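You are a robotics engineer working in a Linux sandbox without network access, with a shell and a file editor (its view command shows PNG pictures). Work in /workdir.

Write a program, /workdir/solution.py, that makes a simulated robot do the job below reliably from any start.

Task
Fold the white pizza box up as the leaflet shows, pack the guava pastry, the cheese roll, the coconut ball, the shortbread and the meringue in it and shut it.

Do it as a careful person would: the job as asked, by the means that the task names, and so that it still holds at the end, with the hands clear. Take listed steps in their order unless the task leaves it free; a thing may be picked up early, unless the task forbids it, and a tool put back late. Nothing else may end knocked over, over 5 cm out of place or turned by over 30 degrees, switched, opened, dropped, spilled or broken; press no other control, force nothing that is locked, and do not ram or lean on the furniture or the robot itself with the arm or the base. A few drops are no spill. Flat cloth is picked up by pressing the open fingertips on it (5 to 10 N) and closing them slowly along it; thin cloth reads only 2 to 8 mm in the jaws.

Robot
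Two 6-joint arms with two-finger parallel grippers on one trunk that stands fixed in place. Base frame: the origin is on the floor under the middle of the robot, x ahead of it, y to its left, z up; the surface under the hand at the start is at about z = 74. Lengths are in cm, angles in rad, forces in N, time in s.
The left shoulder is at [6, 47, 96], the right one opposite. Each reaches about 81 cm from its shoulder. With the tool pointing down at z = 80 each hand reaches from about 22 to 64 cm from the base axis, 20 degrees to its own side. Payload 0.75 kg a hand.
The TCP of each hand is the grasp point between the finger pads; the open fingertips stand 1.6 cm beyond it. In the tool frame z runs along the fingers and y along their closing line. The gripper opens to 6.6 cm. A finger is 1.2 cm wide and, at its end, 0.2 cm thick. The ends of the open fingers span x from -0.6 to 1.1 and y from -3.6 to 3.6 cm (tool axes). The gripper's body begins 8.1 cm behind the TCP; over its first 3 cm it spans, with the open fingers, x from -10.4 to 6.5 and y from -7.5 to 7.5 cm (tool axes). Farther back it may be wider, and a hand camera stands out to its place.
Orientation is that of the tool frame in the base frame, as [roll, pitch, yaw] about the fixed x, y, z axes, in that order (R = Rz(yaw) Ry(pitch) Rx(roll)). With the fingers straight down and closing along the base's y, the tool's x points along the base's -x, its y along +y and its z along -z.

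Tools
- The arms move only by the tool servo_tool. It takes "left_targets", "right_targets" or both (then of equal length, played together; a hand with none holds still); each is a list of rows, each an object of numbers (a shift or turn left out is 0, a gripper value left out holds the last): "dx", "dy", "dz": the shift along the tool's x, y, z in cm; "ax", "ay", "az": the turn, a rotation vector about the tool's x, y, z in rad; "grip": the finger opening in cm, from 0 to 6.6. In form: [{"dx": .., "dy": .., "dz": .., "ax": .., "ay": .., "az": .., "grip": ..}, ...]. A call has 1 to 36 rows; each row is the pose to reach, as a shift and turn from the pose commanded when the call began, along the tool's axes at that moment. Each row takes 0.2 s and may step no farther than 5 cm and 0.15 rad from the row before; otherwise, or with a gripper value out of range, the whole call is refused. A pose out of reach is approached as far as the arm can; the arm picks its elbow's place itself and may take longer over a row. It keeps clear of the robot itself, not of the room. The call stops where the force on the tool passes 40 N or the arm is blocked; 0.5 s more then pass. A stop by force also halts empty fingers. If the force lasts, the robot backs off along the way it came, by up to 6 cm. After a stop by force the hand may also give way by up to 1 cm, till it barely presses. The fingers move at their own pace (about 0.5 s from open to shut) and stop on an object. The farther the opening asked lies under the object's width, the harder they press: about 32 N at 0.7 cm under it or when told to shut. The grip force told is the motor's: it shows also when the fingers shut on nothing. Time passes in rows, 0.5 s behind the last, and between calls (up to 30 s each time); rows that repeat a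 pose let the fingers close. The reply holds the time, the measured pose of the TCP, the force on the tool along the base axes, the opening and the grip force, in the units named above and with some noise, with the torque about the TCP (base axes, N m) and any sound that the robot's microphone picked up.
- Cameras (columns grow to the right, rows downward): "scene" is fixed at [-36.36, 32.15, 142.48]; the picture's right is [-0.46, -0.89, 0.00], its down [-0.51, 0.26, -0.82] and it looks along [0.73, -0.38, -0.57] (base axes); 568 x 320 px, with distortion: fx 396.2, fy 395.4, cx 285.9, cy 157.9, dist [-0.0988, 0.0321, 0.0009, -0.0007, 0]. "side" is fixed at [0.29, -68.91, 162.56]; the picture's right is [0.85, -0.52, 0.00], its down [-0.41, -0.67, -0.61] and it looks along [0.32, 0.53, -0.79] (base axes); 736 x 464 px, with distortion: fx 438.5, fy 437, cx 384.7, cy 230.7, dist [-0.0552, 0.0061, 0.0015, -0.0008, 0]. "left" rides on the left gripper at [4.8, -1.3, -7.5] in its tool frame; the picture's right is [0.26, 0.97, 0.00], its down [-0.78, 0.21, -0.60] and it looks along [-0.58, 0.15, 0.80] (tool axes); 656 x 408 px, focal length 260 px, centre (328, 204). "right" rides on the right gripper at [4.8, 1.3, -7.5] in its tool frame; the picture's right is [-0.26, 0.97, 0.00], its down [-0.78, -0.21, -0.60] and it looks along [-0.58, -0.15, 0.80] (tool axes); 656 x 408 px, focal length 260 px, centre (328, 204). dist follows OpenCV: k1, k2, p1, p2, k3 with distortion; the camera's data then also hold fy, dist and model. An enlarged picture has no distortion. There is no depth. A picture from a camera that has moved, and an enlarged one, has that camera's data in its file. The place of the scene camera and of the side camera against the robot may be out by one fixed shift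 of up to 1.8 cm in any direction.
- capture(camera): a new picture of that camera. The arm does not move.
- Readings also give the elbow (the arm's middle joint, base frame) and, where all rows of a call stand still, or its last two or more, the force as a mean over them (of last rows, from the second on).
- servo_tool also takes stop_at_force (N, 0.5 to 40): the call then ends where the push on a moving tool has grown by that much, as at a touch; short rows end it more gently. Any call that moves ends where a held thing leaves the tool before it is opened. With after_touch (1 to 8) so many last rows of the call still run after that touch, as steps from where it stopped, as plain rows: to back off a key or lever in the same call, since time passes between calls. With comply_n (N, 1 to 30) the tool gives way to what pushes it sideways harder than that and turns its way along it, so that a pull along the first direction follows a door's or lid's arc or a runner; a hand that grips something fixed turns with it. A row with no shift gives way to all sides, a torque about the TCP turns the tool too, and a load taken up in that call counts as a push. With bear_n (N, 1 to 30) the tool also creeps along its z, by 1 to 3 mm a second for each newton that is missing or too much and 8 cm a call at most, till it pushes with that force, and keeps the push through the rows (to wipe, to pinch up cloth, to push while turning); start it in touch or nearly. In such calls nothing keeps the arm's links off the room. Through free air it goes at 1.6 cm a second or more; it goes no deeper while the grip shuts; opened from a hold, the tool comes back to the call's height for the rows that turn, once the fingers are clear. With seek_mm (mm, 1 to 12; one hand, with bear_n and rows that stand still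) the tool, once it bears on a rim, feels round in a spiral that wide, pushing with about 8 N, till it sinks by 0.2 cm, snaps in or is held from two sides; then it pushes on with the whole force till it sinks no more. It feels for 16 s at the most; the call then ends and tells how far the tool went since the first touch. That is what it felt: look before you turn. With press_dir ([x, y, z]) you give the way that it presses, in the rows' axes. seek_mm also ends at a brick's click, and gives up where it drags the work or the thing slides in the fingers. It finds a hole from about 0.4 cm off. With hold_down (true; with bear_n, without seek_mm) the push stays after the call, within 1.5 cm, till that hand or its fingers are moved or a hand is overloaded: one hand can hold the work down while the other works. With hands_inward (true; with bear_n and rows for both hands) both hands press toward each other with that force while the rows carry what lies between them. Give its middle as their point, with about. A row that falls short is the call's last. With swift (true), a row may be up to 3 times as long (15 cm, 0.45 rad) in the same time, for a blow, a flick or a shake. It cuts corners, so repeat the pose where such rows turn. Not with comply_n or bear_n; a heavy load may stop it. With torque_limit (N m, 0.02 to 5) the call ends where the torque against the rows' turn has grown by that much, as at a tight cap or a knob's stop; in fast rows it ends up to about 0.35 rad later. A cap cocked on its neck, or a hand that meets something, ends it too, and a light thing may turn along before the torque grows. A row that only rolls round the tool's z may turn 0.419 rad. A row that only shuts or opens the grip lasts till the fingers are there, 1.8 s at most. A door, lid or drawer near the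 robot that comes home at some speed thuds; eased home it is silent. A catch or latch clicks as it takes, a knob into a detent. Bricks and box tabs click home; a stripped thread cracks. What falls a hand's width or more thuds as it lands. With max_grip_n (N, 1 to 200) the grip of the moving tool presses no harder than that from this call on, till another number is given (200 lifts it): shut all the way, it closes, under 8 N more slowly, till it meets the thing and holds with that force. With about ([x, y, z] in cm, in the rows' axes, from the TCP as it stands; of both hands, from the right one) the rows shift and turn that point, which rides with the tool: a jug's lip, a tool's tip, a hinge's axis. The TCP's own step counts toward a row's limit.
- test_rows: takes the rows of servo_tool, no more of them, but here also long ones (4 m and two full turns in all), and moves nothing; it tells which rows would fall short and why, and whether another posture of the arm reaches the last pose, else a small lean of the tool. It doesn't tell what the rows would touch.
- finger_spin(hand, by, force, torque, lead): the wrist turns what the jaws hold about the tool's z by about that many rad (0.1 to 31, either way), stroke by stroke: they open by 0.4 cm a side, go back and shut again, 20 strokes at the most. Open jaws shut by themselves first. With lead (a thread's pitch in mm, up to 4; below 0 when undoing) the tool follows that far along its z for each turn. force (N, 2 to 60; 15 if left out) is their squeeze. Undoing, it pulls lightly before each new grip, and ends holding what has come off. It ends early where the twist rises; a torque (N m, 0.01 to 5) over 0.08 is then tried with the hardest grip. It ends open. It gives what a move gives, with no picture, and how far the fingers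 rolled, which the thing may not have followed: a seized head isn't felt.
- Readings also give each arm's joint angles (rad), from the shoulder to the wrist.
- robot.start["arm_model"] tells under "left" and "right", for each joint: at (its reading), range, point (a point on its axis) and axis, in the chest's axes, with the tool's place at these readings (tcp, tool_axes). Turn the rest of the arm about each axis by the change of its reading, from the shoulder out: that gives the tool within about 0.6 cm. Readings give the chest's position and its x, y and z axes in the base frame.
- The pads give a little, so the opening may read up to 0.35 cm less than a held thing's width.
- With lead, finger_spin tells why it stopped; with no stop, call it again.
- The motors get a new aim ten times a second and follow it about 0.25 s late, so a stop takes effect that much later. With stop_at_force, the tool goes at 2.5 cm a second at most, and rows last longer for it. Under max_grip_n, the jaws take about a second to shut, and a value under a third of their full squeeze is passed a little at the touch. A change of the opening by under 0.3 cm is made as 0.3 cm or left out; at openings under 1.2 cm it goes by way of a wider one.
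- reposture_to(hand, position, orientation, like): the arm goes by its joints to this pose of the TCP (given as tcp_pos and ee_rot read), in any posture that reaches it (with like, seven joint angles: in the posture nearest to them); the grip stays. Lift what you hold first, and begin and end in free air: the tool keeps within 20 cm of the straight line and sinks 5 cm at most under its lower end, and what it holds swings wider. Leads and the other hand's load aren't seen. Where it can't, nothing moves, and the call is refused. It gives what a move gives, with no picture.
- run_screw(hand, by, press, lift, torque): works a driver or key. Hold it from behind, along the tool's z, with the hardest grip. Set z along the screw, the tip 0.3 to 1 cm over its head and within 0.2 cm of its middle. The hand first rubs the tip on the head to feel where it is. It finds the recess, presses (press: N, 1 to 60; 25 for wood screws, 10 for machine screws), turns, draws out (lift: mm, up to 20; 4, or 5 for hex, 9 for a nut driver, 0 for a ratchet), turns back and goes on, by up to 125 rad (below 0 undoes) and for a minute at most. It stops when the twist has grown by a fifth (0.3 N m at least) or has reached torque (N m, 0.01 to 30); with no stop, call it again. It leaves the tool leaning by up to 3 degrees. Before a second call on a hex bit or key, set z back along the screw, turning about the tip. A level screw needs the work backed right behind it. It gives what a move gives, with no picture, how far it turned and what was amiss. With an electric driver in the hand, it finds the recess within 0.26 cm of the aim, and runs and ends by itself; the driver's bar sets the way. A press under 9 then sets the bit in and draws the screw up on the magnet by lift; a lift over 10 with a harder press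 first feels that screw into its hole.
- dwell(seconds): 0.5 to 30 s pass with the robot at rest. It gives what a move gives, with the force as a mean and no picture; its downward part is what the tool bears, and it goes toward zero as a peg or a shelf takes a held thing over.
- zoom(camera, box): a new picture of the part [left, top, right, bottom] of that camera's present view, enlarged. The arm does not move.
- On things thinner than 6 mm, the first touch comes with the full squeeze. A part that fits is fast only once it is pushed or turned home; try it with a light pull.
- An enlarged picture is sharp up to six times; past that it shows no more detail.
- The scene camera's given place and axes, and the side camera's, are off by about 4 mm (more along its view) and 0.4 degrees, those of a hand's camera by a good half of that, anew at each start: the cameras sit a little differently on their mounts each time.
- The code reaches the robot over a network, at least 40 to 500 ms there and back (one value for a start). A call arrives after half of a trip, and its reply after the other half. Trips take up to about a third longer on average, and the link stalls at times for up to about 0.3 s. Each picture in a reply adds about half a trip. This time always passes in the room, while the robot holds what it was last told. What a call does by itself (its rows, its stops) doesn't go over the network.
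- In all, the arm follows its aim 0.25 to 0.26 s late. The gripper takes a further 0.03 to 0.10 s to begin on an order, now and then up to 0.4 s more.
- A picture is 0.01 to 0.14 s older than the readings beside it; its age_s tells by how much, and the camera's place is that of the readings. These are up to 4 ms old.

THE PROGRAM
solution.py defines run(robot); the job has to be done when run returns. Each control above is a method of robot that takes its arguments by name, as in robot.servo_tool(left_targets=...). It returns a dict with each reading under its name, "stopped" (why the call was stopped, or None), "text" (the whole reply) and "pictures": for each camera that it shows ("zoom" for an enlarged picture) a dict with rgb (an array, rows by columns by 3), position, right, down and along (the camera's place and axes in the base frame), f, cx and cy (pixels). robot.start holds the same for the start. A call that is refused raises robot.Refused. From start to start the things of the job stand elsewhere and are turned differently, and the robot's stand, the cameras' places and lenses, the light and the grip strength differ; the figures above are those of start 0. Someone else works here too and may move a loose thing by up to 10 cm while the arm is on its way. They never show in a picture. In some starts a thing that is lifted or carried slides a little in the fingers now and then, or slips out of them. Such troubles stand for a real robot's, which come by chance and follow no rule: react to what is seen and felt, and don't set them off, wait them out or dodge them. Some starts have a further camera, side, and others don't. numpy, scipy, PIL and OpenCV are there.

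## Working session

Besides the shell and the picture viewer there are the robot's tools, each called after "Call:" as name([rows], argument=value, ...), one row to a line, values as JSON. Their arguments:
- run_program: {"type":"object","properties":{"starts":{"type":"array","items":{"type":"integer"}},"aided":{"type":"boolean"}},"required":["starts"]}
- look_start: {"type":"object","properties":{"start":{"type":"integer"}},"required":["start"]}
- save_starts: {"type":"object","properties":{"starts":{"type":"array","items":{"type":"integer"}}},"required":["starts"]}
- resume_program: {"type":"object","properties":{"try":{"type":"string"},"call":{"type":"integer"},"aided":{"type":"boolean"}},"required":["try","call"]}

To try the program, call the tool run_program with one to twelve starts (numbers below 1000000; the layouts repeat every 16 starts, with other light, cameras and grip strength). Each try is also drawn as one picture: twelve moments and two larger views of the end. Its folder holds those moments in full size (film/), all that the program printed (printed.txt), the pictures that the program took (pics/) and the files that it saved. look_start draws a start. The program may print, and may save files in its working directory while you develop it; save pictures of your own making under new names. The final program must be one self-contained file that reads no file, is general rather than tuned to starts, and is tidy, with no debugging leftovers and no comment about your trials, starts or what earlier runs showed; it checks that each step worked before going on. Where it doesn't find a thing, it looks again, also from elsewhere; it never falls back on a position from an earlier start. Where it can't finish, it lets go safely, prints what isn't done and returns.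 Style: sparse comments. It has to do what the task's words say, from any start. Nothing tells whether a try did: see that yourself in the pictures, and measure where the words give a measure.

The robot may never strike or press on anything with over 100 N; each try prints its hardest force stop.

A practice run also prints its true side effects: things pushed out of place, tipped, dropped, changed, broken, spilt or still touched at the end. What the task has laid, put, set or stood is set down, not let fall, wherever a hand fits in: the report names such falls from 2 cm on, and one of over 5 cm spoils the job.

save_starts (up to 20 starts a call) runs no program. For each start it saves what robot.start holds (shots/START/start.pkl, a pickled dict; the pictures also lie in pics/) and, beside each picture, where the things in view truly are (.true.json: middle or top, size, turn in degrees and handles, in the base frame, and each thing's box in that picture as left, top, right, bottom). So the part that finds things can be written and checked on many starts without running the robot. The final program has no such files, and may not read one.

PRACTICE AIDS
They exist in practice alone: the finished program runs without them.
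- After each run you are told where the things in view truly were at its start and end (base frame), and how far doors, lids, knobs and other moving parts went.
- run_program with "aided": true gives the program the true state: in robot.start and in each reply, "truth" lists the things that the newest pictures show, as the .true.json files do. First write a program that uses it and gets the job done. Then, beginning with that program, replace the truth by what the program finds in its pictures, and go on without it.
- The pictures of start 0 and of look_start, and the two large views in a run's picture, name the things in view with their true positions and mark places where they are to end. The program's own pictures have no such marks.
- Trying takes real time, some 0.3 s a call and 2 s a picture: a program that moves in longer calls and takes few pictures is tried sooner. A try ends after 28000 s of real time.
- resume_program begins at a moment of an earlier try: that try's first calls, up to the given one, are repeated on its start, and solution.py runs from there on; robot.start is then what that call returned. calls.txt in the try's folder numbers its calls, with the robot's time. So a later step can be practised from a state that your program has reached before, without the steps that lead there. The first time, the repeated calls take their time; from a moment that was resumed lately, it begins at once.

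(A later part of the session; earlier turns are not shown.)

Call:
run_program(starts=[2,6,8,15,18], aided=true)

```text
start 2: the program ran to its end; ended at 111 s after 61 calls; force stops 1, the hardest at 42 N; side effects: none; picture: runs/040_start2/film.png
truly, at the start (base frame, cm): white pizza box middle [33.9, -20.3, 74.1], turned -173.0 degrees; guava pastry middle [49.7, 5.0, 75.4], turned 72.0 degrees; white pizza box inside top [33.9, -20.4, 74.3], turned -173.0 degrees; cheese roll middle [52.1, 13.1, 75.5], turned 72.0 degrees; coconut ball middle [41.6, 8.4, 75.8], turned 67.0 degrees; shortbread middle [42.0, 17.3, 75.3], turned 67.0 degrees; meringue middle [33.6, 11.7, 75.9], turned 69.0 degrees; white pizza box front wall middle [32.5, -8.3, 74.1], turned to -0.0 degrees (shut 90.0, open 0.0); white pizza box wall top middle [32.2, -5.6, 74.1], turned to -0.0 degrees (shut 90.0, open 0.0); baking sheet middle [43.2, 12.2, 74.4], turned 67.0 degrees; white pizza box inner wall middle [31.9, -2.9, 74.1], turned to 0.0 degrees (shut 90.0, open 0.0); white pizza box right side middle [20.4, -21.8, 74.1], turned to 0.0 degrees (shut 90.0, open 0.0); white pizza box right front ear middle [19.0, -9.7, 74.1], turned to -0.0 degrees (shut 90.0, open 0.0); white pizza box left side middle [47.4, -18.7, 74.1], turned to 0.0 degrees (shut 90.0, open 0.0); white pizza box left front ear middle [46.0, -6.6, 74.1], turned to -0.0 degrees (shut 90.0, open 0.0); white pizza box back wall middle [35.3, -32.3, 74.1], turned to -0.0 degrees (shut 90.0, open 0.0)
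truly, at the end (base frame, cm): white pizza box middle [37.3, -33.7, 74.2], turned -175.0 degrees; guava pastry middle [49.7, 5.0, 75.4], turned 72.0 degrees; white pizza box inside top [37.3, -33.9, 74.3], turned -175.0 degrees; cheese roll middle [52.1, 13.1, 75.5], turned 72.0 degrees; coconut ball middle [41.6, 8.4, 75.8], turned 67.0 degrees; shortbread middle [42.0, 17.3, 75.3], turned 67.0 degrees; meringue middle [33.6, 11.7, 75.9], turned 69.0 degrees; white pizza box right lid wing middle [27.0, -58.7, 74.7], turned to 18.3 degrees (shut 90.0, open 0.0); white pizza box lid middle [39.4, -57.3, 74.1], turned to 0.0 degrees (shut 90.0, open 0.0); white pizza box right back ear middle [24.9, -46.9, 74.2], turned to 0.0 degrees (shut 90.0, open 0.0); white pizza box lid flap middle [40.4, -68.2, 74.8], turned to 20.3 degrees (shut 90.0, open 0.0); white pizza box back wall middle [38.4, -45.7, 74.2], turned to -0.0 degrees (shut 90.0, open 0.0); white pizza box right side middle [23.8, -35.0, 74.2], turned to 0.3 degrees (shut 90.0, open 0.0); white pizza box left lid wing middle [52.0, -56.4, 74.2], turned to 2.5 degrees (shut 90.0, open 0.0); white pizza box left back ear middle [51.9, -44.5, 74.2], turned to 0.2 degrees (shut 90.0, open 0.0); baking sheet middle [43.2, 12.2, 74.4], turned 67.0 degrees
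truly, parts that move: white pizza box front wall turns from 90 (shut) to 0 (open) degrees: -0 at the start, -0 to 0.2 on the way, 0.1 at the end; white pizza box wall top turns from 90 (shut) to 0 (open) degrees: -0 at the start, -0 to -0 on the way, -0 at the end; white pizza box inner wall turns from 90 (shut) to 0 (open) degrees: 0 at the start, 0 to 0 on the way, -0 at the end; white pizza box right side turns from 90 (shut) to 0 (open) degrees: 0 at the start, 0 to 0.3 on the way, 0.3 at the end; white pizza box right front ear turns from 90 (shut) to 0 (open) degrees: -0 at the start, -0 to 0.2 on the way, 0.2 at the end; white pizza box left side turns from 90 (shut) to 0 (open) degrees: 0 at the start, 0 to 14.1 on the way, 0.4 at the end; white pizza box left front ear turns from 90 (shut) to 0 (open) degrees: -0 at the start, -0 to 0.3 on the way, 0.2 at the end; white pizza box back wall turns from 90 (shut) to 0 (open) degrees: -0 at the start, -0.2 to 0.1 on the way, -0 at the end

start 6: the program ran to its end; ended at 147 s after 69 calls; force stops 0; side effects: none; picture: runs/040_start6/film.png
truly, at the start (base frame, cm): white pizza box middle [39.6, -26.8, 74.1], turned -178.0 degrees; guava pastry middle [58.7, 1.4, 75.4], turned 97.0 degrees; white pizza box inside top [39.6, -27.0, 74.3], turned -178.0 degrees; cheese roll middle [57.5, 9.8, 75.5], turned 97.0 degrees; coconut ball middle [50.1, 1.1, 75.8], turned 92.0 degrees; shortbread middle [46.7, 9.3, 75.3], turned 92.0 degrees; meringue middle [41.4, 0.7, 75.9], turned 94.0 degrees; white pizza box back wall middle [40.1, -38.9, 74.1], turned to -0.0 degrees (shut 90.0, open 0.0); white pizza box left side middle [53.2, -26.2, 74.1], turned to 0.0 degrees (shut 90.0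, open 0.0); white pizza box left back ear middle [53.7, -38.2, 74.1], turned to 0.0 degrees (shut 90.0, open 0.0); white pizza box right side middle [26.1, -27.4, 74.1], turned to 0.0 degrees (shut 90.0, open 0.0); white pizza box right back ear middle [26.6, -39.4, 74.1], turned to 0.0 degrees (shut 90.0, open 0.0); white pizza box front wall middle [39.1, -14.7, 74.1], turned to -0.0 degrees (shut 90.0, open 0.0); white pizza box lid middle [40.6, -50.4, 74.1], turned to 0.0 degrees (shut 90.0, open 0.0); white pizza box wall top middle [39.0, -12.0, 74.1], turned to -0.0 degrees (shut 90.0, open 0.0); white pizza box left front ear middle [52.7, -14.0, 74.1], turned to -0.0 degrees (shut 90.0, open 0.0)
truly, at the end (base frame, cm): white pizza box middle [39.6, -25.3, 74.1], turned -179.0 degrees; guava pastry middle [58.7, 1.4, 75.4], turned 97.0 degrees; white pizza box inside top [39.6, -25.5, 74.3], turned -179.0 degrees; cheese roll middle [57.5, 9.8, 75.5], turned 97.0 degrees; coconut ball middle [50.1, 1.1, 75.8], turned 92.0 degrees; shortbread middle [46.7, 9.3, 75.3], turned 92.0 degrees; meringue middle [41.4, 0.7, 75.9], turned 94.0 degrees; white pizza box right side middle [26.2, -25.6, 74.8], turned to 16.5 degrees (shut 90.0, open 0.0); white pizza box right back ear middle [26.4, -37.6, 74.8], turned to 0.2 degrees (shut 90.0, open 0.0); white pizza box right front ear middle [25.9, -13.4, 74.8], turned to 0.0 degrees (shut 90.0, open 0.0); white pizza box back wall middle [39.9, -37.4, 74.2], turned to 0.0 degrees (shut 90.0, open 0.0); white pizza box front wall middle [39.4, -13.2, 74.2], turned to 0.0 degrees (shut 90.0, open 0.0); white pizza box wall top middle [39.3, -10.5, 74.2], turned to 0.0 degrees (shut 90.0, open 0.0); white pizza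 box inner wall middle [39.3, -7.8, 74.2], turned to 0.0 degrees (shut 90.0, open 0.0); white pizza box right lid wing middle [27.6, -49.5, 74.8], turned to 18.8 degrees (shut 90.0, open 0.0); white pizza box left side middle [53.2, -25.0, 74.2], turned to 0.9 degrees (shut 90.0, open 0.0)
truly, parts that move: white pizza box back wall turns from 90 (shut) to 0 (open) degrees: -0 at the start, -0.1 to 0.1 on the way, 0 at the end; white pizza box left side turns from 90 (shut) to 0 (open) degrees: 0 at the start, 0 to 13.6 on the way, 0.9 at the end; white pizza box left back ear turns from 90 (shut) to 0 (open) degrees: 0 at the start, 0 to 0.2 on the way, 0.2 at the end; white pizza box right side turns from 90 (shut) to 0 (open) degrees: 0 at the start, 0 to 40.2 on the way, 16.5 at the end; white pizza box right back ear turns from 90 (shut) to 0 (open) degrees: 0 at the start, 0 to 0.2 on the way, 0.2 at the end; white pizza box front wall turns from 90 (shut) to 0 (open) degrees: -0 at the start, -0 to 0.1 on the way, 0 at the end; white pizza box lid turns from 90 (shut) to 0 (open) degrees: 0 at the start, 0 to 0.1 on the way, 0 at the end; white pizza box wall top turns from 90 (shut) to 0 (open) degrees: -0 at the start, -0 to -0 on the way, 0 at the end

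start 8: the program ran to its end; ended at 155 s after 74 calls; force stops 0; side effects: none; picture: runs/040_start8/film.png
truly, at the start (base frame, cm): white pizza box middle [43.4, -13.2, 74.1], turned -178.0 degrees; guava pastry middle [43.5, 31.8, 75.4], turned 164.0 degrees; white pizza box inside top [43.4, -13.4, 74.3], turned -178.0 degrees; cheese roll middle [35.3, 33.9, 75.5], turned 164.0 degrees; coconut ball middle [40.5, 23.6, 75.8], turned 159.0 degrees; shortbread middle [31.5, 23.7, 75.3], turned 159.0 degrees; meringue middle [37.4, 15.5, 75.9], turned 161.0 degrees; white pizza box right front ear middle [29.4, -1.5, 74.1], turned to -0.0 degrees (shut 90.0, open 0.0); white pizza box front wall middle [43.0, -1.1, 74.1], turned to -0.0 degrees (shut 90.0, open 0.0); white pizza box right side middle [29.9, -13.7, 74.1], turned to 0.0 degrees (shut 90.0, open 0.0); white pizza box wall top middle [42.9, 1.6, 74.1], turned to -0.0 degrees (shut 90.0, open 0.0); white pizza box inner wall middle [42.8, 4.3, 74.1], turned to 0.0 degrees (shut 90.0, open 0.0); white pizza box right back ear middle [30.3, -25.7, 74.1], turned to 0.0 degrees (shut 90.0, open 0.0); white pizza box back wall middle [43.9, -25.3, 74.1], turned to -0.0 degrees (shut 90.0, open 0.0); white pizza box left front ear middle [56.5, -0.5, 74.1], turned to -0.0 degrees (shut 90.0, open 0.0); white pizza box left side middle [57.0, -12.7, 74.1], turned to 0.0 degrees (shut 90.0, open 0.0)
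truly, at the end (base frame, cm): white pizza box middle [41.0, -27.6, 74.2], turned -178.0 degrees; guava pastry middle [43.5, 31.8, 75.4], turned 164.0 degrees; white pizza box inside top [41.0, -27.8, 74.3], turned -178.0 degrees; cheese roll middle [35.3, 33.9, 75.5], turned 164.0 degrees; coconut ball middle [40.5, 23.6, 75.8], turned 159.0 degrees; shortbread middle [31.5, 23.7, 75.3], turned 159.0 degrees; meringue middle [37.4, 15.5, 75.9], turned 161.0 degrees; white pizza box right side middle [27.4, -28.0, 74.5], turned to 8.9 degrees (shut 90.0, open 0.0); white pizza box right front ear middle [27.1, -15.8, 74.5], turned to 0.1 degrees (shut 90.0, open 0.0); white pizza box right back ear middle [27.8, -40.1, 74.5], turned to 0.2 degrees (shut 90.0, open 0.0); white pizza box front wall middle [40.6, -15.6, 74.2], turned to 0.2 degrees (shut 90.0, open 0.0); white pizza box back wall middle [41.3, -39.7, 74.1], turned to -0.0 degrees (shut 90.0, open 0.0); white pizza box wall top middle [40.5, -12.8, 74.2], turned to -0.0 degrees (shut 90.0, open 0.0); white pizza box inner wall middle [40.4, -10.1, 74.2], turned to 0.0 degrees (shut 90.0, open 0.0); white pizza box right lid wing middle [29.1, -51.9, 74.2], turned to 0.3 degrees (shut 90.0, open 0.0); white pizza box left side middle [54.5, -27.2, 74.6], turned to 11.1 degrees (shut 90.0, open 0.0)
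truly, parts that move: white pizza box right front ear turns from 90 (shut) to 0 (open) degrees: -0 at the start, -0 to 0.1 on the way, 0.1 at the end; white pizza box front wall turns from 90 (shut) to 0 (open) degrees: -0 at the start, -0 to 0.2 on the way, 0.2 at the end; white pizza box right side turns from 90 (shut) to 0 (open) degrees: 0 at the start, 0 to 19.5 on the way, 8.9 at the end; white pizza box wall top turns from 90 (shut) to 0 (open) degrees: -0 at the start, -0 to -0 on the way, -0 at the end; white pizza box inner wall turns from 90 (shut) to 0 (open) degrees: 0 at the start, 0 to 0 on the way, 0 at the end; white pizza box right back ear turns from 90 (shut) to 0 (open) degrees: 0 at the start, 0 to 0.2 on the way, 0.2 at the end; white pizza box back wall turns from 90 (shut) to 0 (open) degrees: -0 at the start, -0.1 to 0.1 on the way, -0 at the end; white pizza box left front ear turns from 90 (shut) to 0 (open) degrees: -0 at the start, -0 to 0.2 on the way, 0.2 at the end

start 15: the program ran to its end; ended at 130 s after 70 calls; force stops 1, the hardest at 40 N; side effects: none; picture: runs/040_start15/film.png
truly, at the start (base frame, cm): white pizza box middle [44.9, -23.0, 74.1], turned 173.0 degrees; guava pastry middle [44.2, 19.0, 75.4], turned -54.0 degrees; white pizza box inside top [44.9, -23.2, 74.3], turned 173.0 degrees; cheese roll middle [49.3, 12.3, 75.5], turned -54.0 degrees; coconut ball middle [51.6, 23.6, 75.8], turned -59.0 degrees; shortbread middle [58.6, 18.0, 75.3], turned -60.0 degrees; meringue middle [59.0, 28.1, 75.9], turned -57.0 degrees; white pizza box right front ear middle [33.0, -9.1, 74.1], turned to -0.0 degrees (shut 90.0, open 0.0); white pizza box wall top middle [46.8, -8.3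, 74.1], turned to -0.0 degrees (shut 90.0, open 0.0); white pizza box front wall middle [46.4, -11.1, 74.1], turned to -0.0 degrees (shut 90.0, open 0.0); white pizza box right side middle [31.4, -21.3, 74.1], turned to 0.0 degrees (shut 90.0, open 0.0); white pizza box inner wall middle [47.1, -5.7, 74.1], turned to 0.0 degrees (shut 90.0, open 0.0); baking sheet middle [53.8, 20.0, 74.4], turned -59.0 degrees; white pizza box right back ear middle [29.9, -33.2, 74.1], turned to 0.0 degrees (shut 90.0, open 0.0); white pizza box left front ear middle [59.9, -12.6, 74.1], turned to -0.0 degrees (shut 90.0, open 0.0); white pizza box back wall middle [43.3, -35.0, 74.1], turned to -0.0 degrees (shut 90.0, open 0.0)
truly, at the end (base frame, cm): white pizza box middle [45.3, -22.1, 74.1], turned 172.0 degrees; guava pastry middle [44.2, 19.0, 75.4], turned -54.0 degrees; white pizza box inside top [45.3, -22.3, 74.3], turned 172.0 degrees; cheese roll middle [49.3, 12.3, 75.5], turned -54.0 degrees; coconut ball middle [51.6, 23.6, 75.8], turned -59.0 degrees; shortbread middle [58.6, 18.0, 75.3], turned -60.0 degrees; meringue middle [59.0, 28.1, 75.9], turned -57.0 degrees; white pizza box right side middle [31.9, -20.2, 74.7], turned to 14.3 degrees (shut 90.0, open 0.0); white pizza box right back ear middle [30.2, -32.1, 74.8], turned to 0.3 degrees (shut 90.0, open 0.0); white pizza box right front ear middle [33.7, -8.1, 74.8], turned to 0.3 degrees (shut 90.0, open 0.0); white pizza box back wall middle [43.5, -34.1, 74.2], turned to 0.1 degrees (shut 90.0, open 0.0); white pizza box front wall middle [47.0, -10.2, 74.2], turned to 0.1 degrees (shut 90.0, open 0.0); white pizza box wall top middle [47.4, -7.5, 74.2], turned to -0.0 degrees (shut 90.0, open 0.0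); white pizza box inner wall middle [47.8, -4.8, 74.2], turned to -0.0 degrees (shut 90.0, open 0.0); white pizza box right lid wing middle [29.4, -44.0, 74.7], turned to 17.8 degrees (shut 90.0, open 0.0); white pizza box left side middle [58.6, -24.1, 74.8], turned to 16.2 degrees (shut 90.0, open 0.0)
truly, parts that move: white pizza box right front ear turns from 90 (shut) to 0 (open) degrees: -0 at the start, -0 to 0.3 on the way, 0.3 at the end; white pizza box wall top turns from 90 (shut) to 0 (open) degrees: -0 at the start, -0 to -0 on the way, -0 at the end; white pizza box front wall turns from 90 (shut) to 0 (open) degrees: -0 at the start, -0 to 0.3 on the way, 0.1 at the end; white pizza box right side turns from 90 (shut) to 0 (open) degrees: 0 at the start, 0 to 37.9 on the way, 14.3 at the end; white pizza box inner wall turns from 90 (shut) to 0 (open) degrees: 0 at the start, 0 to 0 on the way, -0 at the end; white pizza box right back ear turns from 90 (shut) to 0 (open) degrees: 0 at the start, 0 to 0.3 on the way, 0.3 at the end; white pizza box left front ear turns from 90 (shut) to 0 (open) degrees: -0 at the start, -0 to 0.3 on the way, 0.3 at the end; white pizza box back wall turns from 90 (shut) to 0 (open) degrees: -0 at the start, -0.8 to 0.1 on the way, 0.1 at the end

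start 18: the program ran to its end; ended at 135 s after 60 calls; force stops 0; side effects: none; picture: runs/040_start18/film.png
truly, at the start (base frame, cm): white pizza box middle [33.9, -20.3, 74.1], turned -173.0 degrees; guava pastry middle [49.7, 5.0, 75.4], turned 72.0 degrees; white pizza box inside top [33.9, -20.4, 74.3], turned -173.0 degrees; cheese roll middle [52.1, 13.1, 75.5], turned 72.0 degrees; coconut ball middle [41.6, 8.4, 75.8], turned 67.0 degrees; shortbread middle [42.0, 17.3, 75.3], turned 67.0 degrees; meringue middle [33.6, 11.7, 75.9], turned 69.0 degrees; baking sheet middle [43.2, 12.2, 74.4], turned 67.0 degrees; white pizza box inner wall middle [31.9, -2.9, 74.1], turned to 0.0 degrees (shut 90.0, open 0.0); white pizza box wall top middle [32.2, -5.6, 74.1], turned to -0.0 degrees (shut 90.0, open 0.0); white pizza box front wall middle [32.5, -8.3, 74.1], turned to -0.0 degrees (shut 90.0, open 0.0); white pizza box left front ear middle [46.0, -6.6, 74.1], turned to -0.0 degrees (shut 90.0, open 0.0); white pizza box right side middle [20.4, -21.8, 74.1], turned to 0.0 degrees (shut 90.0, open 0.0); white pizza box right front ear middle [19.0, -9.7, 74.1], turned to -0.0 degrees (shut 90.0, open 0.0); white pizza box back wall middle [35.3, -32.3, 74.1], turned to -0.0 degrees (shut 90.0, open 0.0); white pizza box left side middle [47.4, -18.7, 74.1], turned to 0.0 degrees (shut 90.0, open 0.0)
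truly, at the end (base frame, cm): white pizza box middle [37.3, -29.1, 74.2], turned -176.0 degrees; guava pastry middle [49.7, 5.0, 75.4], turned 72.0 degrees; white pizza box inside top [37.3, -29.3, 74.3], turned -176.0 degrees; cheese roll middle [52.1, 13.1, 75.5], turned 72.0 degrees; coconut ball middle [41.6, 8.4, 75.8], turned 67.0 degrees; shortbread middle [42.0, 17.3, 75.3], turned 67.0 degrees; meringue middle [33.6, 11.7, 75.9], turned 69.0 degrees; white pizza box right lid wing middle [26.5, -53.9, 74.2], turned to 0.3 degrees (shut 90.0, open 0.0); white pizza box lid middle [39.0, -52.7, 74.1], turned to 0.1 degrees (shut 90.0, open 0.0); white pizza box right back ear middle [24.7, -42.1, 74.2], turned to 0.3 degrees (shut 90.0, open 0.0); white pizza box lid flap middle [39.8, -63.7, 74.9], turned to 20.8 degrees (shut 90.0, open 0.0); white pizza box back wall middle [38.2, -41.2, 74.2], turned to -0.1 degrees (shut 90.0, open 0.0); white pizza box left lid wing middle [51.6, -52.1, 74.2], turned to 2.2 degrees (shut 90.0, open 0.0); baking sheet middle [43.2, 12.2, 74.4], turned 67.0 degrees; white pizza box right side middle [23.8, -30.1, 74.2], turned to 0.2 degrees (shut 90.0, open 0.0); white pizza box left back ear middle [51.6, -40.2, 74.8], turned to -0.0 degrees (shut 90.0, open 0.0)
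truly, parts that move: white pizza box inner wall turns from 90 (shut) to 0 (open) degrees: 0 at the start, 0 to 0 on the way, -0 at the end; white pizza box wall top turns from 90 (shut) to 0 (open) degrees: -0 at the start, -0 to -0 on the way, -0 at the end; white pizza box front wall turns from 90 (shut) to 0 (open) degrees: -0 at the start, -0 to 0.3 on the way, 0.1 at the end; white pizza box left front ear turns from 90 (shut) to 0 (open) degrees: -0 at the start, -0 to -0 on the way, 0 at the end; white pizza box right side turns from 90 (shut) to 0 (open) degrees: 0 at the start, 0 to 0.2 on the way, 0.2 at the end; white pizza box right front ear turns from 90 (shut) to 0 (open) degrees: -0 at the start, -0 to -0 on the way, -0 at the end; white pizza box back wall turns from 90 (shut) to 0 (open) degrees: -0 at the start, -0.2 to 0.3 on the way, -0.1 at the end; white pizza box left side turns from 90 (shut) to 0 (open) degrees: 0 at the start, 0 to 32.6 on the way, 14.7 at the end
```

```bash
cd /workdir; cat runs/040_*/log.txt | grep "TRIAL" | sed 's/TRIAL //' | sort -k2,4 | cut -c1-240; grep -h -A3 "Error\|Unfinished" runs/040_*/log.txt | head
```

```text
flap 12 22 4 [-2.10 z0.03 w6.18 m0.0 F6,25 f0] [-2.08 z1.18 w6.08 m0.0 F7,19 f17] [-1.99 z1.44 w4.80 m0.0 F4,16 f3] rest 3
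side+ 12 22 4 [-1.29 z-0.01 w6.05 m0.0 F-3,24 f0] [-1.30 z1.13 w5.98 m0.0 F8,20 f14] [-1.22 z1.33 w4.42 m0.1 F-2,22 f1] rest 1
side- 12 22 4 [-1.17 z-0.01 w5.59 m-0.2 F6,33 f0] [-1.11 z1.05 w5.52 m-0.3 F9,26 f13] [-1.15 z1.60 w5.48 m-0.3 F8,29 f19] [-1.15 z2.41 w5.39 m-0.3 F8,28 f30] [-1.12 z3.02 w5.28 m-0.3 F10,28 f38] rest 14
wing+ 12 22 4 [-2.26 z-0.11 w5.97 m-0.2 F9,21 f2] [-2.44 z0.99 w5.88 m-0.2 F8,14 f17] [-2.37 z1.17 w4.44 m-0.2 F3,15 f2] rest 2
side+ 12 29 4 [-1.32 z-0.14 w5.91 m-0.1 F4,23 f1] [-1.33 z0.98 w5.85 m-0.2 F12,22 f14] [-1.33 z1.20 w4.59 m-0.2 F5,27 f0] rest 0
side- 12 29 4 [-1.31 z-0.02 w5.98 m-0.0 F4,27 f1] [-1.32 z1.11 w5.93 m-0.0 F11,30 f14] [-1.32 z1.66 w5.87 m-0.0 F9,28 f21] [-1.32 z2.51 w5.75 m-0.0 F9,28 f32] [-1.06 z3.05 w5.37 m-0.0 F10,27 f40] rest 16
wing+ 12 29 4 [-2.00 z0.06 w5.92 m-0.1 F-3,26 f0] [-1.99 z1.16 w5.82 m-0.1 F9,29 f15] [-1.99 z1.33 w4.36 m-0.1 F-0,35 f1] rest 1
wing- 12 29 4 [-1.29 z0.10 w5.37 m0.0 F1,7 f1] [-1.27 z1.10 w5.24 m0.0 F10,32 f16] [-1.27 z1.63 w5.17 m0.0 F8,27 f23] [-1.26 z2.35 w5.04 m0.0 F7,26 f35] [-0.83 z2.74 w4.55 m0.0 F4,23 f42] rest 18
wing- 12 29 4 [-1.84 z-0.03 w5.88 m-0.1 F-0,13 f0] [-1.79 z0.86 w4.49 m0.0 F2,21 f0] rest 0
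flap 12 29 8 [-1.98 z-0.10 w6.00 m0.0 F5,23 f0] [-2.31 z0.95 w5.94 m-0.3 F10,20 f16] [-2.44 z1.56 w5.85 m-0.5 F8,19 f24] [-2.44 z2.36 w5.64 m-0.5 F7,30 f38] [-2.43 z2.91 w5.40 m-0.5 F7,28 f49] rest 20
side+ 12 29 8 [-1.49 z0.13 w6.05 m-0.2 F9,29 f1] [-1.52 z1.17 w5.98 m-0.2 F15,32 f14] [-1.51 z1.70 w5.94 m-0.2 F16,30 f21] [-1.50 z2.56 w5.81 m-0.2 F12,32 f32] [-1.50 z3.17 w5.68 m-0.2 F12,32 f41] rest 16
side+ 12 29 8 [-1.54 z-0.05 w6.10 m-0.3 F-0,26 f1] [-1.59 z1.04 w6.02 m-0.3 F17,23 f14] [-1.74 z1.58 w5.98 m-0.4 F15,24 f21] [-1.73 z2.47 w5.86 m-0.5 F16,23 f33] [-1.84 z2.48 w4.54 m-1.1 F9,24 f15] rest 15
wing+ 12 29 8 [-1.99 z0.01 w6.02 m0.0 F-2,25 f1] [-1.99 z1.18 w5.92 m0.0 F16,22 f17] [-2.02 z1.74 w5.81 m0.0 F13,24 f24] [-2.00 z2.08 w4.39 m0.0 F5,27 f7] rest 7
wing- 12 29 8 [-2.01 z-0.01 w5.98 m-0.1 F5,26 f1] [-1.93 z0.88 w4.38 m0.0 F2,15 f0] rest 0
flap 15 30 8 [-2.09 z-0.08 w6.26 m0.1 F7,24 f0] [-2.45 z1.06 w6.15 m-0.3 F11,21 f17] [-2.42 z1.67 w6.05 m-0.3 F9,20 f26] [-2.45 z2.52 w5.83 m-0.3 F8,28 f40] [-1.89 z2.46 w4.42 m-0.9 F9,23 f19] rest 19
side- 15 30 8 [-0.73 z-0.08 w5.56 m0.2 F1,11 f0] [-0.64 z1.00 w5.42 m0.2 F9,22 f13] [-0.64 z1.50 w5.37 m0.1 F9,22 f20] [-0.30 z1.85 w4.10 m-0.3 F5,13 f9] rest 9
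wing+ 15 30 8 [-1.90 z0.14 w6.09 m0.2 F-5,30 f0] [-1.97 z1.25 w6.01 m0.2 F12,27 f16] [-1.93 z1.49 w4.77 m0.2 F2,34 f2] rest 2
wing+ 15 30 8 [-2.28 z-0.08 w6.02 m-0.2 F10,24 f2] [-2.41 z1.01 w5.93 m-0.3 F14,23 f17] [-2.43 z1.16 w4.49 m-0.3 F5,27 f2] rest 2
wing- 15 30 8 [-1.76 z0.04 w5.55 m-0.1 F3,34 f1] [-1.77 z1.07 w5.49 m-0.1 F9,31 f16] [-1.76 z1.60 w5.40 m-0.1 F10,30 f24] [-1.75 z2.35 w5.22 m-0.1 F7,29 f37] [-1.08 z2.60 w4.41 m-0.1 F10,25 f41] rest 18
flap 9 28 10 [-1.88 z-0.10 w6.05 m0.1 F6,26 f0] [-2.83 z0.94 w5.95 m-0.9 F8,16 f15] [-2.86 z1.50 w5.88 m-0.9 F7,19 f23] [-2.87 z2.36 w5.66 m-0.9 F6,34 f38] [-2.89 z2.92 w5.47 m-0.9 F5,29 f48] rest 21
flap 9 28 10 [-2.07 z0.11 w6.29 m0.1 F7,30 f0] [-2.70 z1.19 w6.20 m-0.5 F10,24 f16] [-2.70 z1.78 w6.12 m-0.5 F9,27 f25] [-2.66 z2.64 w5.90 m-0.5 F8,34 f40] [-2.66 z3.18 w5.65 m-0.5 F10,32 f51] rest 22
side+ 9 28 10 [-1.47 z0.09 w6.10 m-0.1 F-2,26 f1] [-1.51 z1.13 w6.03 m-0.1 F17,26 f14] [-1.60 z1.75 w5.97 m-0.3 F15,29 f21] [-1.69 z2.62 w5.83 m-0.3 F11,29 f32] [-1.68 z2.49 w4.29 m-0.3 F6,30 f11] rest 11
wing- 9 28 10 [-1.49 z0.02 w5.51 m-0.1 F-1,6 f0] [-1.47 z1.02 w5.34 m-0.1 F11,22 f15] [-1.47 z1.53 w5.29 m-0.1 F11,19 f23] [-1.51 z2.30 w5.13 m-0.1 F11,18 f35] [-1.52 z2.80 w4.98 m-0.1 F12,20 f45] rest 19
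no room side-
no room side-
```

```bash
cd /workdir; grep -v "^   ok\|^   NO\|^learn" runs/037_start5/log.txt | tail -42 | cut -c1-215 | sed 's/ e(/ e(/; s/bear[+-]=[0-9]* *//g'; cat exp/t11.py; cat dev/sim.py | head -80
```

```text
close     #148 t386 r (-0.2 13.9 0.0) (-0.2 8.9 0.2) e(-0.2 -0.7 -0.1) F(-2 3 36) w4.94/2 box(42.6 -31.0 2.0 0.1 0.0) top=5 inner=69 fear+=65 fear-=66 side+=68 side-=71 
up        #149 t388 r (-0.2 15.5 10.0) (-0.1 8.9 10.0) e(-0.1 -0.0 -0.3) F(-1 -0 -3) w6.59/0 box(42.7 -31.2 2.0 0.1 0.0) inner=71 top=5 fear+=65 fear-=66 side+=68 side-=71 
press     #152 t397 r (-0.2 16.3 0.2) (-0.1 9.7 0.3) e(-0.1 0.2 -0.0) F(-0 3 28) w6.59/0 box(42.7 -34.6 2.0 0.1 0.0) fear+=65 fear-=66 side+=68 side-=71 
close     #153 t398 r (-0.2 16.3 0.2) (-0.1 10.0 0.2) e(-0.2 0.6 -0.0) F(1 8 27) w6.33/4 box(42.7 -34.6 2.0 0.0 0.0) fear+=65 fear-=66 side+=68 side-=71 
tilt      #154 t401 r (-0.2 13.5 1.7) (-0.2 10.2 0.3) e(-0.2 -0.9 -0.6) F(3 3 10) w3.59/0 box(42.7 -34.6 3.0 0.0 0.0) top=3 inner=25 fear+=64 fear-=66 side+=68 side-=71 
up        #155 t404 r (-0.0 16.4 7.4) (-0.0 9.8 7.4) e(-0.0 -0.2 0.1) F(-1 -1 -3) w6.59/0 box(42.7 -35.1 2.0 0.1 0.0) inner=25 top=3 fear+=64 fear-=66 side+=68 side-=71 
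press     #162 t430 r (0.1 15.1 0.2) (0.1 8.5 0.3) e(0.1 -0.0 0.1) F(-3 -1 26) w6.59/0 box(42.7 -35.0 2.0 0.1 0.0) inner=22 fear+=64 fear-=66 side+=68 side-=71 
close     #163 t431 r (0.1 14.8 0.2) (0.1 9.3 0.2) e(0.1 0.5 -0.0) F(-2 4 26) w5.55/6 box(42.7 -35.1 2.0 0.0 0.0) inner=25 fear+=64 fear-=66 side+=68 side-=71 
tilt      #164 t434 r (0.0 12.0 1.4) (0.0 9.4 0.3) e(0.0 -1.0 -0.6) F(3 2 11) w2.75/0 box(42.7 -35.0 2.0 0.0 0.0) top=3 inner=25 fear+=64 fear-=66 side+=68 side-=71 
up        #165 t437 r (-0.1 15.7 9.9) (-0.1 9.1 9.9) e(-0.1 -0.2 -0.4) F(-1 -1 -3) w6.59/0 box(42.6 -35.5 2.0 0.1 0.0) inner=25 top=3 fear+=64 fear-=66 side-=71 side+=68 
press     #168 t444 r (0.1 14.9 0.2) (0.1 8.3 0.3) e(0.1 0.0 0.0) F(-3 1 28) w6.59/0 box(42.6 -35.5 2.0 0.1 0.0) inner=25 fear+=64 fear-=66 side+=68 side-=71 
close     #169 t445 r (0.1 14.8 0.2) (0.1 9.0 0.2) e(0.1 0.6 -0.0) F(1 7 26) w5.81/4 box(42.6 -35.5 2.0 0.0 0.0) inner=25 fear+=64 fear-=66 side+=68 side-=71 
tilt      #170 t448 r (-0.1 12.1 1.5) (-0.1 9.2 0.3) e(-0.1 -0.9 -0.5) F(3 2 10) w3.14/0 box(42.6 -35.4 2.0 0.0 0.0) top=3 inner=25 fear+=64 fear-=66 side+=68 side-=71 
up        #171 t451 r (0.0 15.5 10.3) (-0.0 8.9 10.3) e(-0.0 -0.1 0.0) F(0 -1 -3) w6.59/0 box(42.6 -35.8 2.0 0.1 0.0) inner=25 top=3 fear+=64 fear-=66 side+=68 side-=71 
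press     #174 t458 r (0.0 14.8 0.2) (0.0 8.2 0.3) e(0.0 -0.1 0.0) F(-6 -0 26) w6.57/0 box(42.6 -35.8 2.0 0.1 0.0) inner=25 fear+=64 fear-=66 side+=68 side-=71 
close     #175 t459 r (0.0 14.8 0.2) (0.0 8.9 0.2) e(0.0 0.5 -0.0) F(-1 4 26) w5.93/8 box(42.6 -35.8 2.0 0.0 0.0) inner=25 fear+=64 fear-=66 side+=68 side-=71 
tilt      #176 t462 r (-0.1 12.3 1.7) (-0.1 9.0 0.3) e(-0.1 -0.8 -0.5) F(6 3 10) w3.53/0 box(42.5 -35.7 2.0 0.0 0.0) top=3 inner=25 fear+=64 fear-=66 side+=68 side-=71 
up        #177 t465 r (0.0 15.5 10.1) (-0.0 8.9 10.1) e(0.0 0.0 -0.2) F(0 -1 -3) w6.59/0 box(42.5 -36.1 2.0 0.1 0.0) inner=25 top=3 fear+=64 fear-=66 side+=68 side-=71 
press     #180 t472 r (-0.2 15.0 0.2) (-0.1 8.5 0.3) e(-0.2 0.1 0.0) F(-4 2 24) w6.59/0 box(42.5 -36.1 2.0 0.1 0.0) inner=25 fear-=66 fear+=64 side-=71 side+=68 
close     #181 t474 r (-0.1 14.9 0.2) (-0.1 9.2 0.3) e(-0.1 0.7 0.0) F(-2 6 23) w5.64/6 box(42.5 -36.1 2.0 0.0 0.0) inner=25 fear-=66 fear+=64 side+=68 side-=71 
tilt      #182 t476 r (-0.2 12.3 1.6) (-0.2 9.3 0.3) e(-0.2 -0.9 -0.5) F(6 3 9) w3.21/0 box(42.5 -36.0 2.0 0.0 0.0) top=3 inner=25 fear-=66 fear+=64 side+=68 side-=71 
up        #183 t479 r (-0.1 15.8 10.5) (-0.0 9.2 10.5) e(-0.1 -0.0 0.2) F(1 -0 -3) w6.59/0 box(42.5 -36.2 3.0 0.1 0.0) inner=25 top=3 fear+=64 fear-=66 side+=68 side-=71 
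press     #186 t486 r (0.0 14.9 0.2) (0.0 8.3 0.3) e(0.0 -0.1 0.0) F(-2 1 29) w6.57/0 box(42.5 -36.2 3.0 0.1 0.0) inner=25 fear+=64 fear-=66 side+=68 side-=71 
close     #187 t488 r (0.0 14.8 0.2) (0.0 9.0 0.2) e(0.0 0.4 0.0) F(-3 5 28) w5.83/7 box(42.5 -36.2 3.0 0.0 0.0) inner=25 fear+=64 fear-=66 side+=68 side-=71 
tilt      #188 t490 r (-0.2 12.0 1.5) (-0.2 9.2 0.3) e(-0.2 -0.9 -0.6) F(2 3 11) w3.08/0 box(42.5 -36.1 3.0 0.0 0.0) top=3 inner=25 fear+=64 fear-=66 side+=68 side-=71 
up        #189 t493 r (0.1 15.4 7.0) (0.1 8.8 7.0) e(0.1 -0.2 -0.3) F(-1 -0 -5) w6.57/0 box(42.5 -36.6 3.0 0.1 0.0) inner=25 top=3 fear+=64 fear-=66 side+=68 side-=71 
press     #192 t502 r (-0.0 14.6 0.2) (-0.1 8.0 0.3) e(-0.0 0.0 0.1) F(-1 1 28) w6.55/0 box(42.5 -36.6 3.0 0.1 0.0) top=2 inner=25 fear+=64 fear-=66 side+=68 side-=71 
close     #193 t504 r (-0.1 14.5 0.2) (-0.1 8.9 0.3) e(-0.1 0.6 0.0) F(-1 7 28) w5.53/5 box(42.5 -36.7 3.0 0.0 0.0) top=2 inner=25 fear+=64 fear-=66 side+=68 side-=71 
tilt      #194 t506 r (-0.2 12.1 1.6) (-0.2 9.2 0.3) e(-0.2 -0.5 -0.5) F(3 2 12) w3.17/0 box(42.5 -36.7 3.0 0.0 0.0) top=3 inner=25 fear+=64 fear-=66 side+=68 side-=71 
up        #195 t509 r (0.0 15.5 7.2) (0.0 8.9 7.2) e(0.0 -0.0 -0.0) F(-0 -1 -5) w6.55/0 box(42.6 -37.1 3.0 0.1 0.0) inner=25 top=3 fear+=64 fear-=66 side+=68 side-=71 
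Traceback (most recent call last):
  File "/workdir/dev/tracing.py", line 21, in guard
    try: f()
         ~^^
  File "solution.py", line 10, in go
    g.crease('top',73); g.crease('front',37)
                        ~~~~~~~~^^^^^^^^^^^^
  File "/workdir/dev/fold.py", line 191, in crease
    raise Unfinished(f'the {name} does not stay up')
hands.Unfinished: the front does not stay up

end 09:50:41 956 cpu 45
import sys; sys.path[:0]=['/workdir/dev']
import dbg,sim,time
from tracing import *
from roll import *
def make(muc=.45,top=59,inner=0,front=45,sides=(82,66),**kw):
    s,g=sim.local(traced(Roller),muc=muc,box=(35,-21,0),rest={'side+':sides[0],'side-':sides[1],'fear+':70,'fear-':70,'bear+':62,'bear-':62,'top':top,'inner':inner,'front':front},peaks={'side+':147,'side-':147,'top':147 if top>55 else 0,'inner':147 if inner>55 else 0},**kw)
    g.shot=lambda side:None; g.search=lambda *a:True; g.best_fit=lambda *a:True
    g.park('left'); g.hop('right',g.lookout('front'),WIDE,12); g.see()
    return s,g
if __name__=='__main__':
    s,g=make(**eval(f'dict({sys.argv[1]})'))
    g.roll_in(); print(s.touch,s.d.time)
"""Local stand-in built from my own measurements; for designing motions only."""
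import mujoco, pickle, copy
from arm import *
from util import truth as layout_truth
def fmt(v): return ' '.join(f'{x:.6g}' for x in np.ravel(v))
def quat(R): q=Rot.from_matrix(R).as_quat(); return fmt(np.r_[q[3],q[:3]])
FING=[(x,y,z) for z,xs,ys in((1.6,(-.21,.8),(0,.2)),(-3.4,(-1.96,1.79),(.47,2.4)),(-5,(-2.4,2.1),(.62,3.0)),(-8,(-2.4,2.0),(.9,3.0))) for x in xs for y in ys]
class Refused(Exception): pass
class Sim:
    Refused=Refused
    def __init__(s,start=11,box=(39.5,-35,0),rest={},k=.8,mu=.62,mut=.45,muc=.45,kear=None,klid=None,extra='',soft=.5,peaks={},strength={'inner':1.1}):
        st=pickle.load(open(f'/workdir/shots/{start}/start.pkl','rb')); s.start=st
        s.arms={a:Arm(a,st) for a in('left','right')}
        meshes=''.join(f'<mesh name="{n}" vertex="{fmt([[x/100,y/100,z/100] for x,y in v[3] for z in(-.14,.14)])}"/>' for n,v in PANELS.items())
        meshes+=''.join(f'<mesh name="f{g}" vertex="{fmt(np.array(FING)*[1,g,1]/100)}"/>' for g in(1,-1))
        s.k={}
        PARTS={'base':[[(-11.15,-9.65),(11.15,-9.65),(11.15,8.75),(-11.15,8.75)]]+[[(a,c),(b,c),(b,d),(a,d)] for a,b,c,d in((-11.15,11.15,9.2,9.65),(-4.34,4.34,8.75,9.2),(7.96,11.15,8.75,9.2),(-11.15,-7.96,8.75,9.2))],
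               'inner':[PANELS['inner'][3]]+[[(g*4.4,19.6),(g*7.9,19.6),(g*7.75,20.02),(g*4.55,20.02)] for g in(1,-1)]}
        for n,ps in PARTS.items(): meshes+=''.join(f'<mesh name="{n}{i}" vertex="{fmt([[x/100,y/100,z/100] for x,y in p for z in(-.14,.14)])}"/>' for i,p in enumerate(ps))
        def geoms(n): return ''.join(f'<geom name="{m if i else n}" type="mesh" mesh="{m}" density="1800" friction="{muc}" contype="1" conaffinity="3"/>' for i,m in enumerate([f'{n}{i}' for i in range(len(PARTS[n]))] if n in PARTS else [n]))
        def panel(n):
            par,pt,way,poly=PANELS[n]; j='<freejoint name="box"/>'
            if par:
                a=np.array(poly); on=a[abs((a-pt)@way)<.12]; ln=np.ptp(on@[way[1],-way[0]])
                s.k[n]=kk=(kear if kear and 'ear' in n else klid if klid and n in('back','lid') else k*ln/18.8*strength.get(n,1))*0.573
                j=f'<joint name="{n}" pos="{fmt([pt[0]/100,pt[1]/100,0])}" axis="{way[1]} {-way[0]} 0" stiffness="{kk}" damping="{kk*.012}" armature="4e-4" range="-.7 2.62" frictionloss="{kk*.026}" solreffriction="0.003 1" solimpfriction=".999 .999 .001"/>'
            pos=f'pos="{box[0]/100} {box[1]/100} 0.7414" quat="{quat(rv([0,0,np.radians(box[2])]))}"' if not par else ''
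            return f'<body name="{n}" {pos}>{j}{geoms(n)}'+''.join(panel(c) for c in PANELS if PANELS[c][0]==n)+'</body>'
        def armxml(a):
            A=s.arms[a]; x=''
            for i in range(6):
                K=STIFFNESS[i]/100; J=[.3,.8,.6,.1,.3,.02][i]
                x+=f'<body gravcomp="1"><inertial pos="{fmt(A.point[i]/100)}" mass=".05" diaginertia="1e-4 1e-4 1e-4"/><joint name="{a}{i}" pos="{fmt(A.point[i]/100)}" axis="{fmt(A.axis[i])}" ref="{A.at[i]}" armature="{J}" damping="{2*np.sqrt(K*J)*1.2}" frictionloss="{K*A.band[i]*.8}" solreffriction="0.004 1" solimpfriction=".99 .99 .001"/>'
            c=f'contype="2" conaffinity="7" priority="1" friction="{mu}"'
            x+=f'<body name="{a}hand" gravcomp="1" pos="{fmt(A.home[:3,3]/100)}" quat="{quat(A.home[:3,:3])}"><geom name="{a}palm" type="box" size=".035 .075 .015" pos="-0.005 0 -.096" mass=".3" {c}/><geom name="{a}cam" type="box" size=".014 .014 .014" pos=".051 {.013 if a=="right" else -.013} -.085" mass=".01" {c}/><geom name="{a}dcam" type="box" size=".033 .024 .024" pos="-.072 0 -.122" mass=".01" {c}/><geom name="{a}back" type="box" size=".035 .035 .06" pos="0 0 -.17" mass=".01" {c}/>'
            for g in(1,-1): x+=f'<body name="{a}f{g}" gravcomp="1"><joint name="{a}f{g}" type="slide" axis="0 {g} 0" armature=".5" damping="80" frictionloss=".5"/><geom name="{a}f{g}" type="mesh" mesh="f{g}" mass=".05" {c}/></body>'
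            return x+'</body>'*7
        xml=f'''<mujoco><compiler angle="radian"/><option timestep="0.001" gravity="0 0 -1" integrator="implicitfast" cone="elliptic" impratio="10"><flag multiccd="enable"/></option>
<default><geom solref="0.004 1" solimp=".95 .99 .001"/></default><asset>{meshes}</asset><worldbody><geom name="table" type="plane" size="2 2 .1" pos="0 0 .74" priority="2" friction="{mut}" contype="4" conaffinity="3"/>
<geom name="platform" type="box" size=".15 .7 .04" pos="0.01 0 .87" contype="4" conaffinity="3"/>{extra}{panel('base')}{armxml('left')}{armxml('right')}</worldbody>
<contact>{''.join(f'<exclude body1="{a}f1" body2="{a}f-1"/>' for a in s.arms)}</contact><equality>{''.join(f'<joint joint1="{a}f1" joint2="{a}f-1" solref="0.003 1" solimp=".99 .99 .001"/>' for a in s.arms)}</equality></mujoco>'''
        s.m=m=mujoco.MjModel.from_xml_string(xml); s.d=d=mujoco.MjData(m)
        s.names=[n for n in PANELS if n!='base']; s.qa=np.array([m.joint(n).qposadr[0] for n in s.names])
        s.ji=np.array([m.joint(n).id for n in s.names]); s.k0=m.jnt_stiffness[s.ji].copy(); s.soft=soft; s.hook=None
        s.peak=np.array([np.radians((peaks.get(n) or (rest[n]+7.5)/.57) if rest.get(n) else 16.5) for n in s.names])
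        d.qpos[s.qa]=[np.radians(rest.get(n,0)) for n in s.names]
        s.J={a:(np.array([m.joint(f'{a}{i}').qposadr[0] for i in range(6)]),np.array([m.joint(f'{a}{i}').dofadr[0] for i in range(6)])) for a in s.arms}
        s.G={a:(np.array([m.joint(f'{a}f{g}').qposadr[0] for g in(1,-1)]),np.array([m.joint(f'{a}f{g}').dofadr[0] for g in(1,-1)])) for a in s.arms}
        s.cmd={}; s.grip={}; s.gcur={}; s.gmax={}; s.gf={}; s.tau={}; s.T={}
        for a,A in s.arms.items():
            d.qpos[s.J[a][0]]=A.q; d.qpos[s.G[a][0]]=.033; s.cmd[a]=A.q.copy(); s.grip[a]=s.gcur[a]=6.6; s.gmax[a]=32; s.T[a]=A.chain(A.q)[0]
        s.n=0; s.frames=[]; s.touch={}; s.locked=False; s.step(100)
    def put(s,a,q):
        s.d.qpos[s.J[a][0]]=q; s.cmd[a]=q.copy(); s.T[a]=s.arms[a].chain(q)[0]
    def step(s,n,to={}):
        m,d=s.m,s.d; q0={a:s.cmd[a].copy() for a in to}
        for i in range(n//2):
            for a in s.arms:
                if a in to: s.cmd[a]=q0[a]+(to[a]-q0[a])*(2*i+2)/n
                s.tau[a]=d.qfrc_applied[s.J[a][1]]=STIFFNESS/100*(s.cmd[a]-d.qpos[s.J[a][0]])
                s.gcur[a]+=min(.026,max(-.026,s.grip[a]-s.gcur[a]))
                s.gf[a]=f=min(32,max(-s.gmax[a],46*(s.gcur[a]-200*d.qpos[s.G[a][0][0]]))); d.qfrc_applied[s.G[a][1]]=f
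            if i%5==0:
                s.peak=np.maximum(s.peak,d.qpos[s.qa])
                m.qpos_spring[s.qa]=r=.53*(s.peak-np.radians(16.5)); m.jnt_stiffness[s.ji]=s.k0*np.radians(16.5)/(s.peak-r)
            mujoco.mj_step(m,d,2)
            if s.hook and i%50==49: s.hook(s)
        for c in s.contacts():
            if any(k in c[0]+c[1] for k in('palm','cam','tback','platform')) or('left' in c[0]+c[1] and 'right' in c[0]+c[1]): s.touch[c[:2]]=max(s.touch.get(c[:2],0),c[2])
        s.frames.append((d.time,d.qpos.copy()))
    def contacts(s,least=.3):
        out={}; f=np.zeros(6)
        for i in range(s.d.ncon):
            c=s.d.contact[i]; mujoco.mj_contactForce(s.m,s.d,i,f); k=(s.m.geom(c.geom1).name,s.m.geom(c.geom2).name); out[k]=out.get(k,0)+f[0]
        return [(*k,round(v,1)) for k,v in out.items() if v>least]
    def forces(s,geom):
        B=s.boxframe(); f=np.zeros(6); out={}
        for i in range(s.d.ncon):
            c=s.d.contact[i]; n=(s.m.geom(c.geom1).name,s.m.geom(c.geom2).name)
            if geom in n:
```

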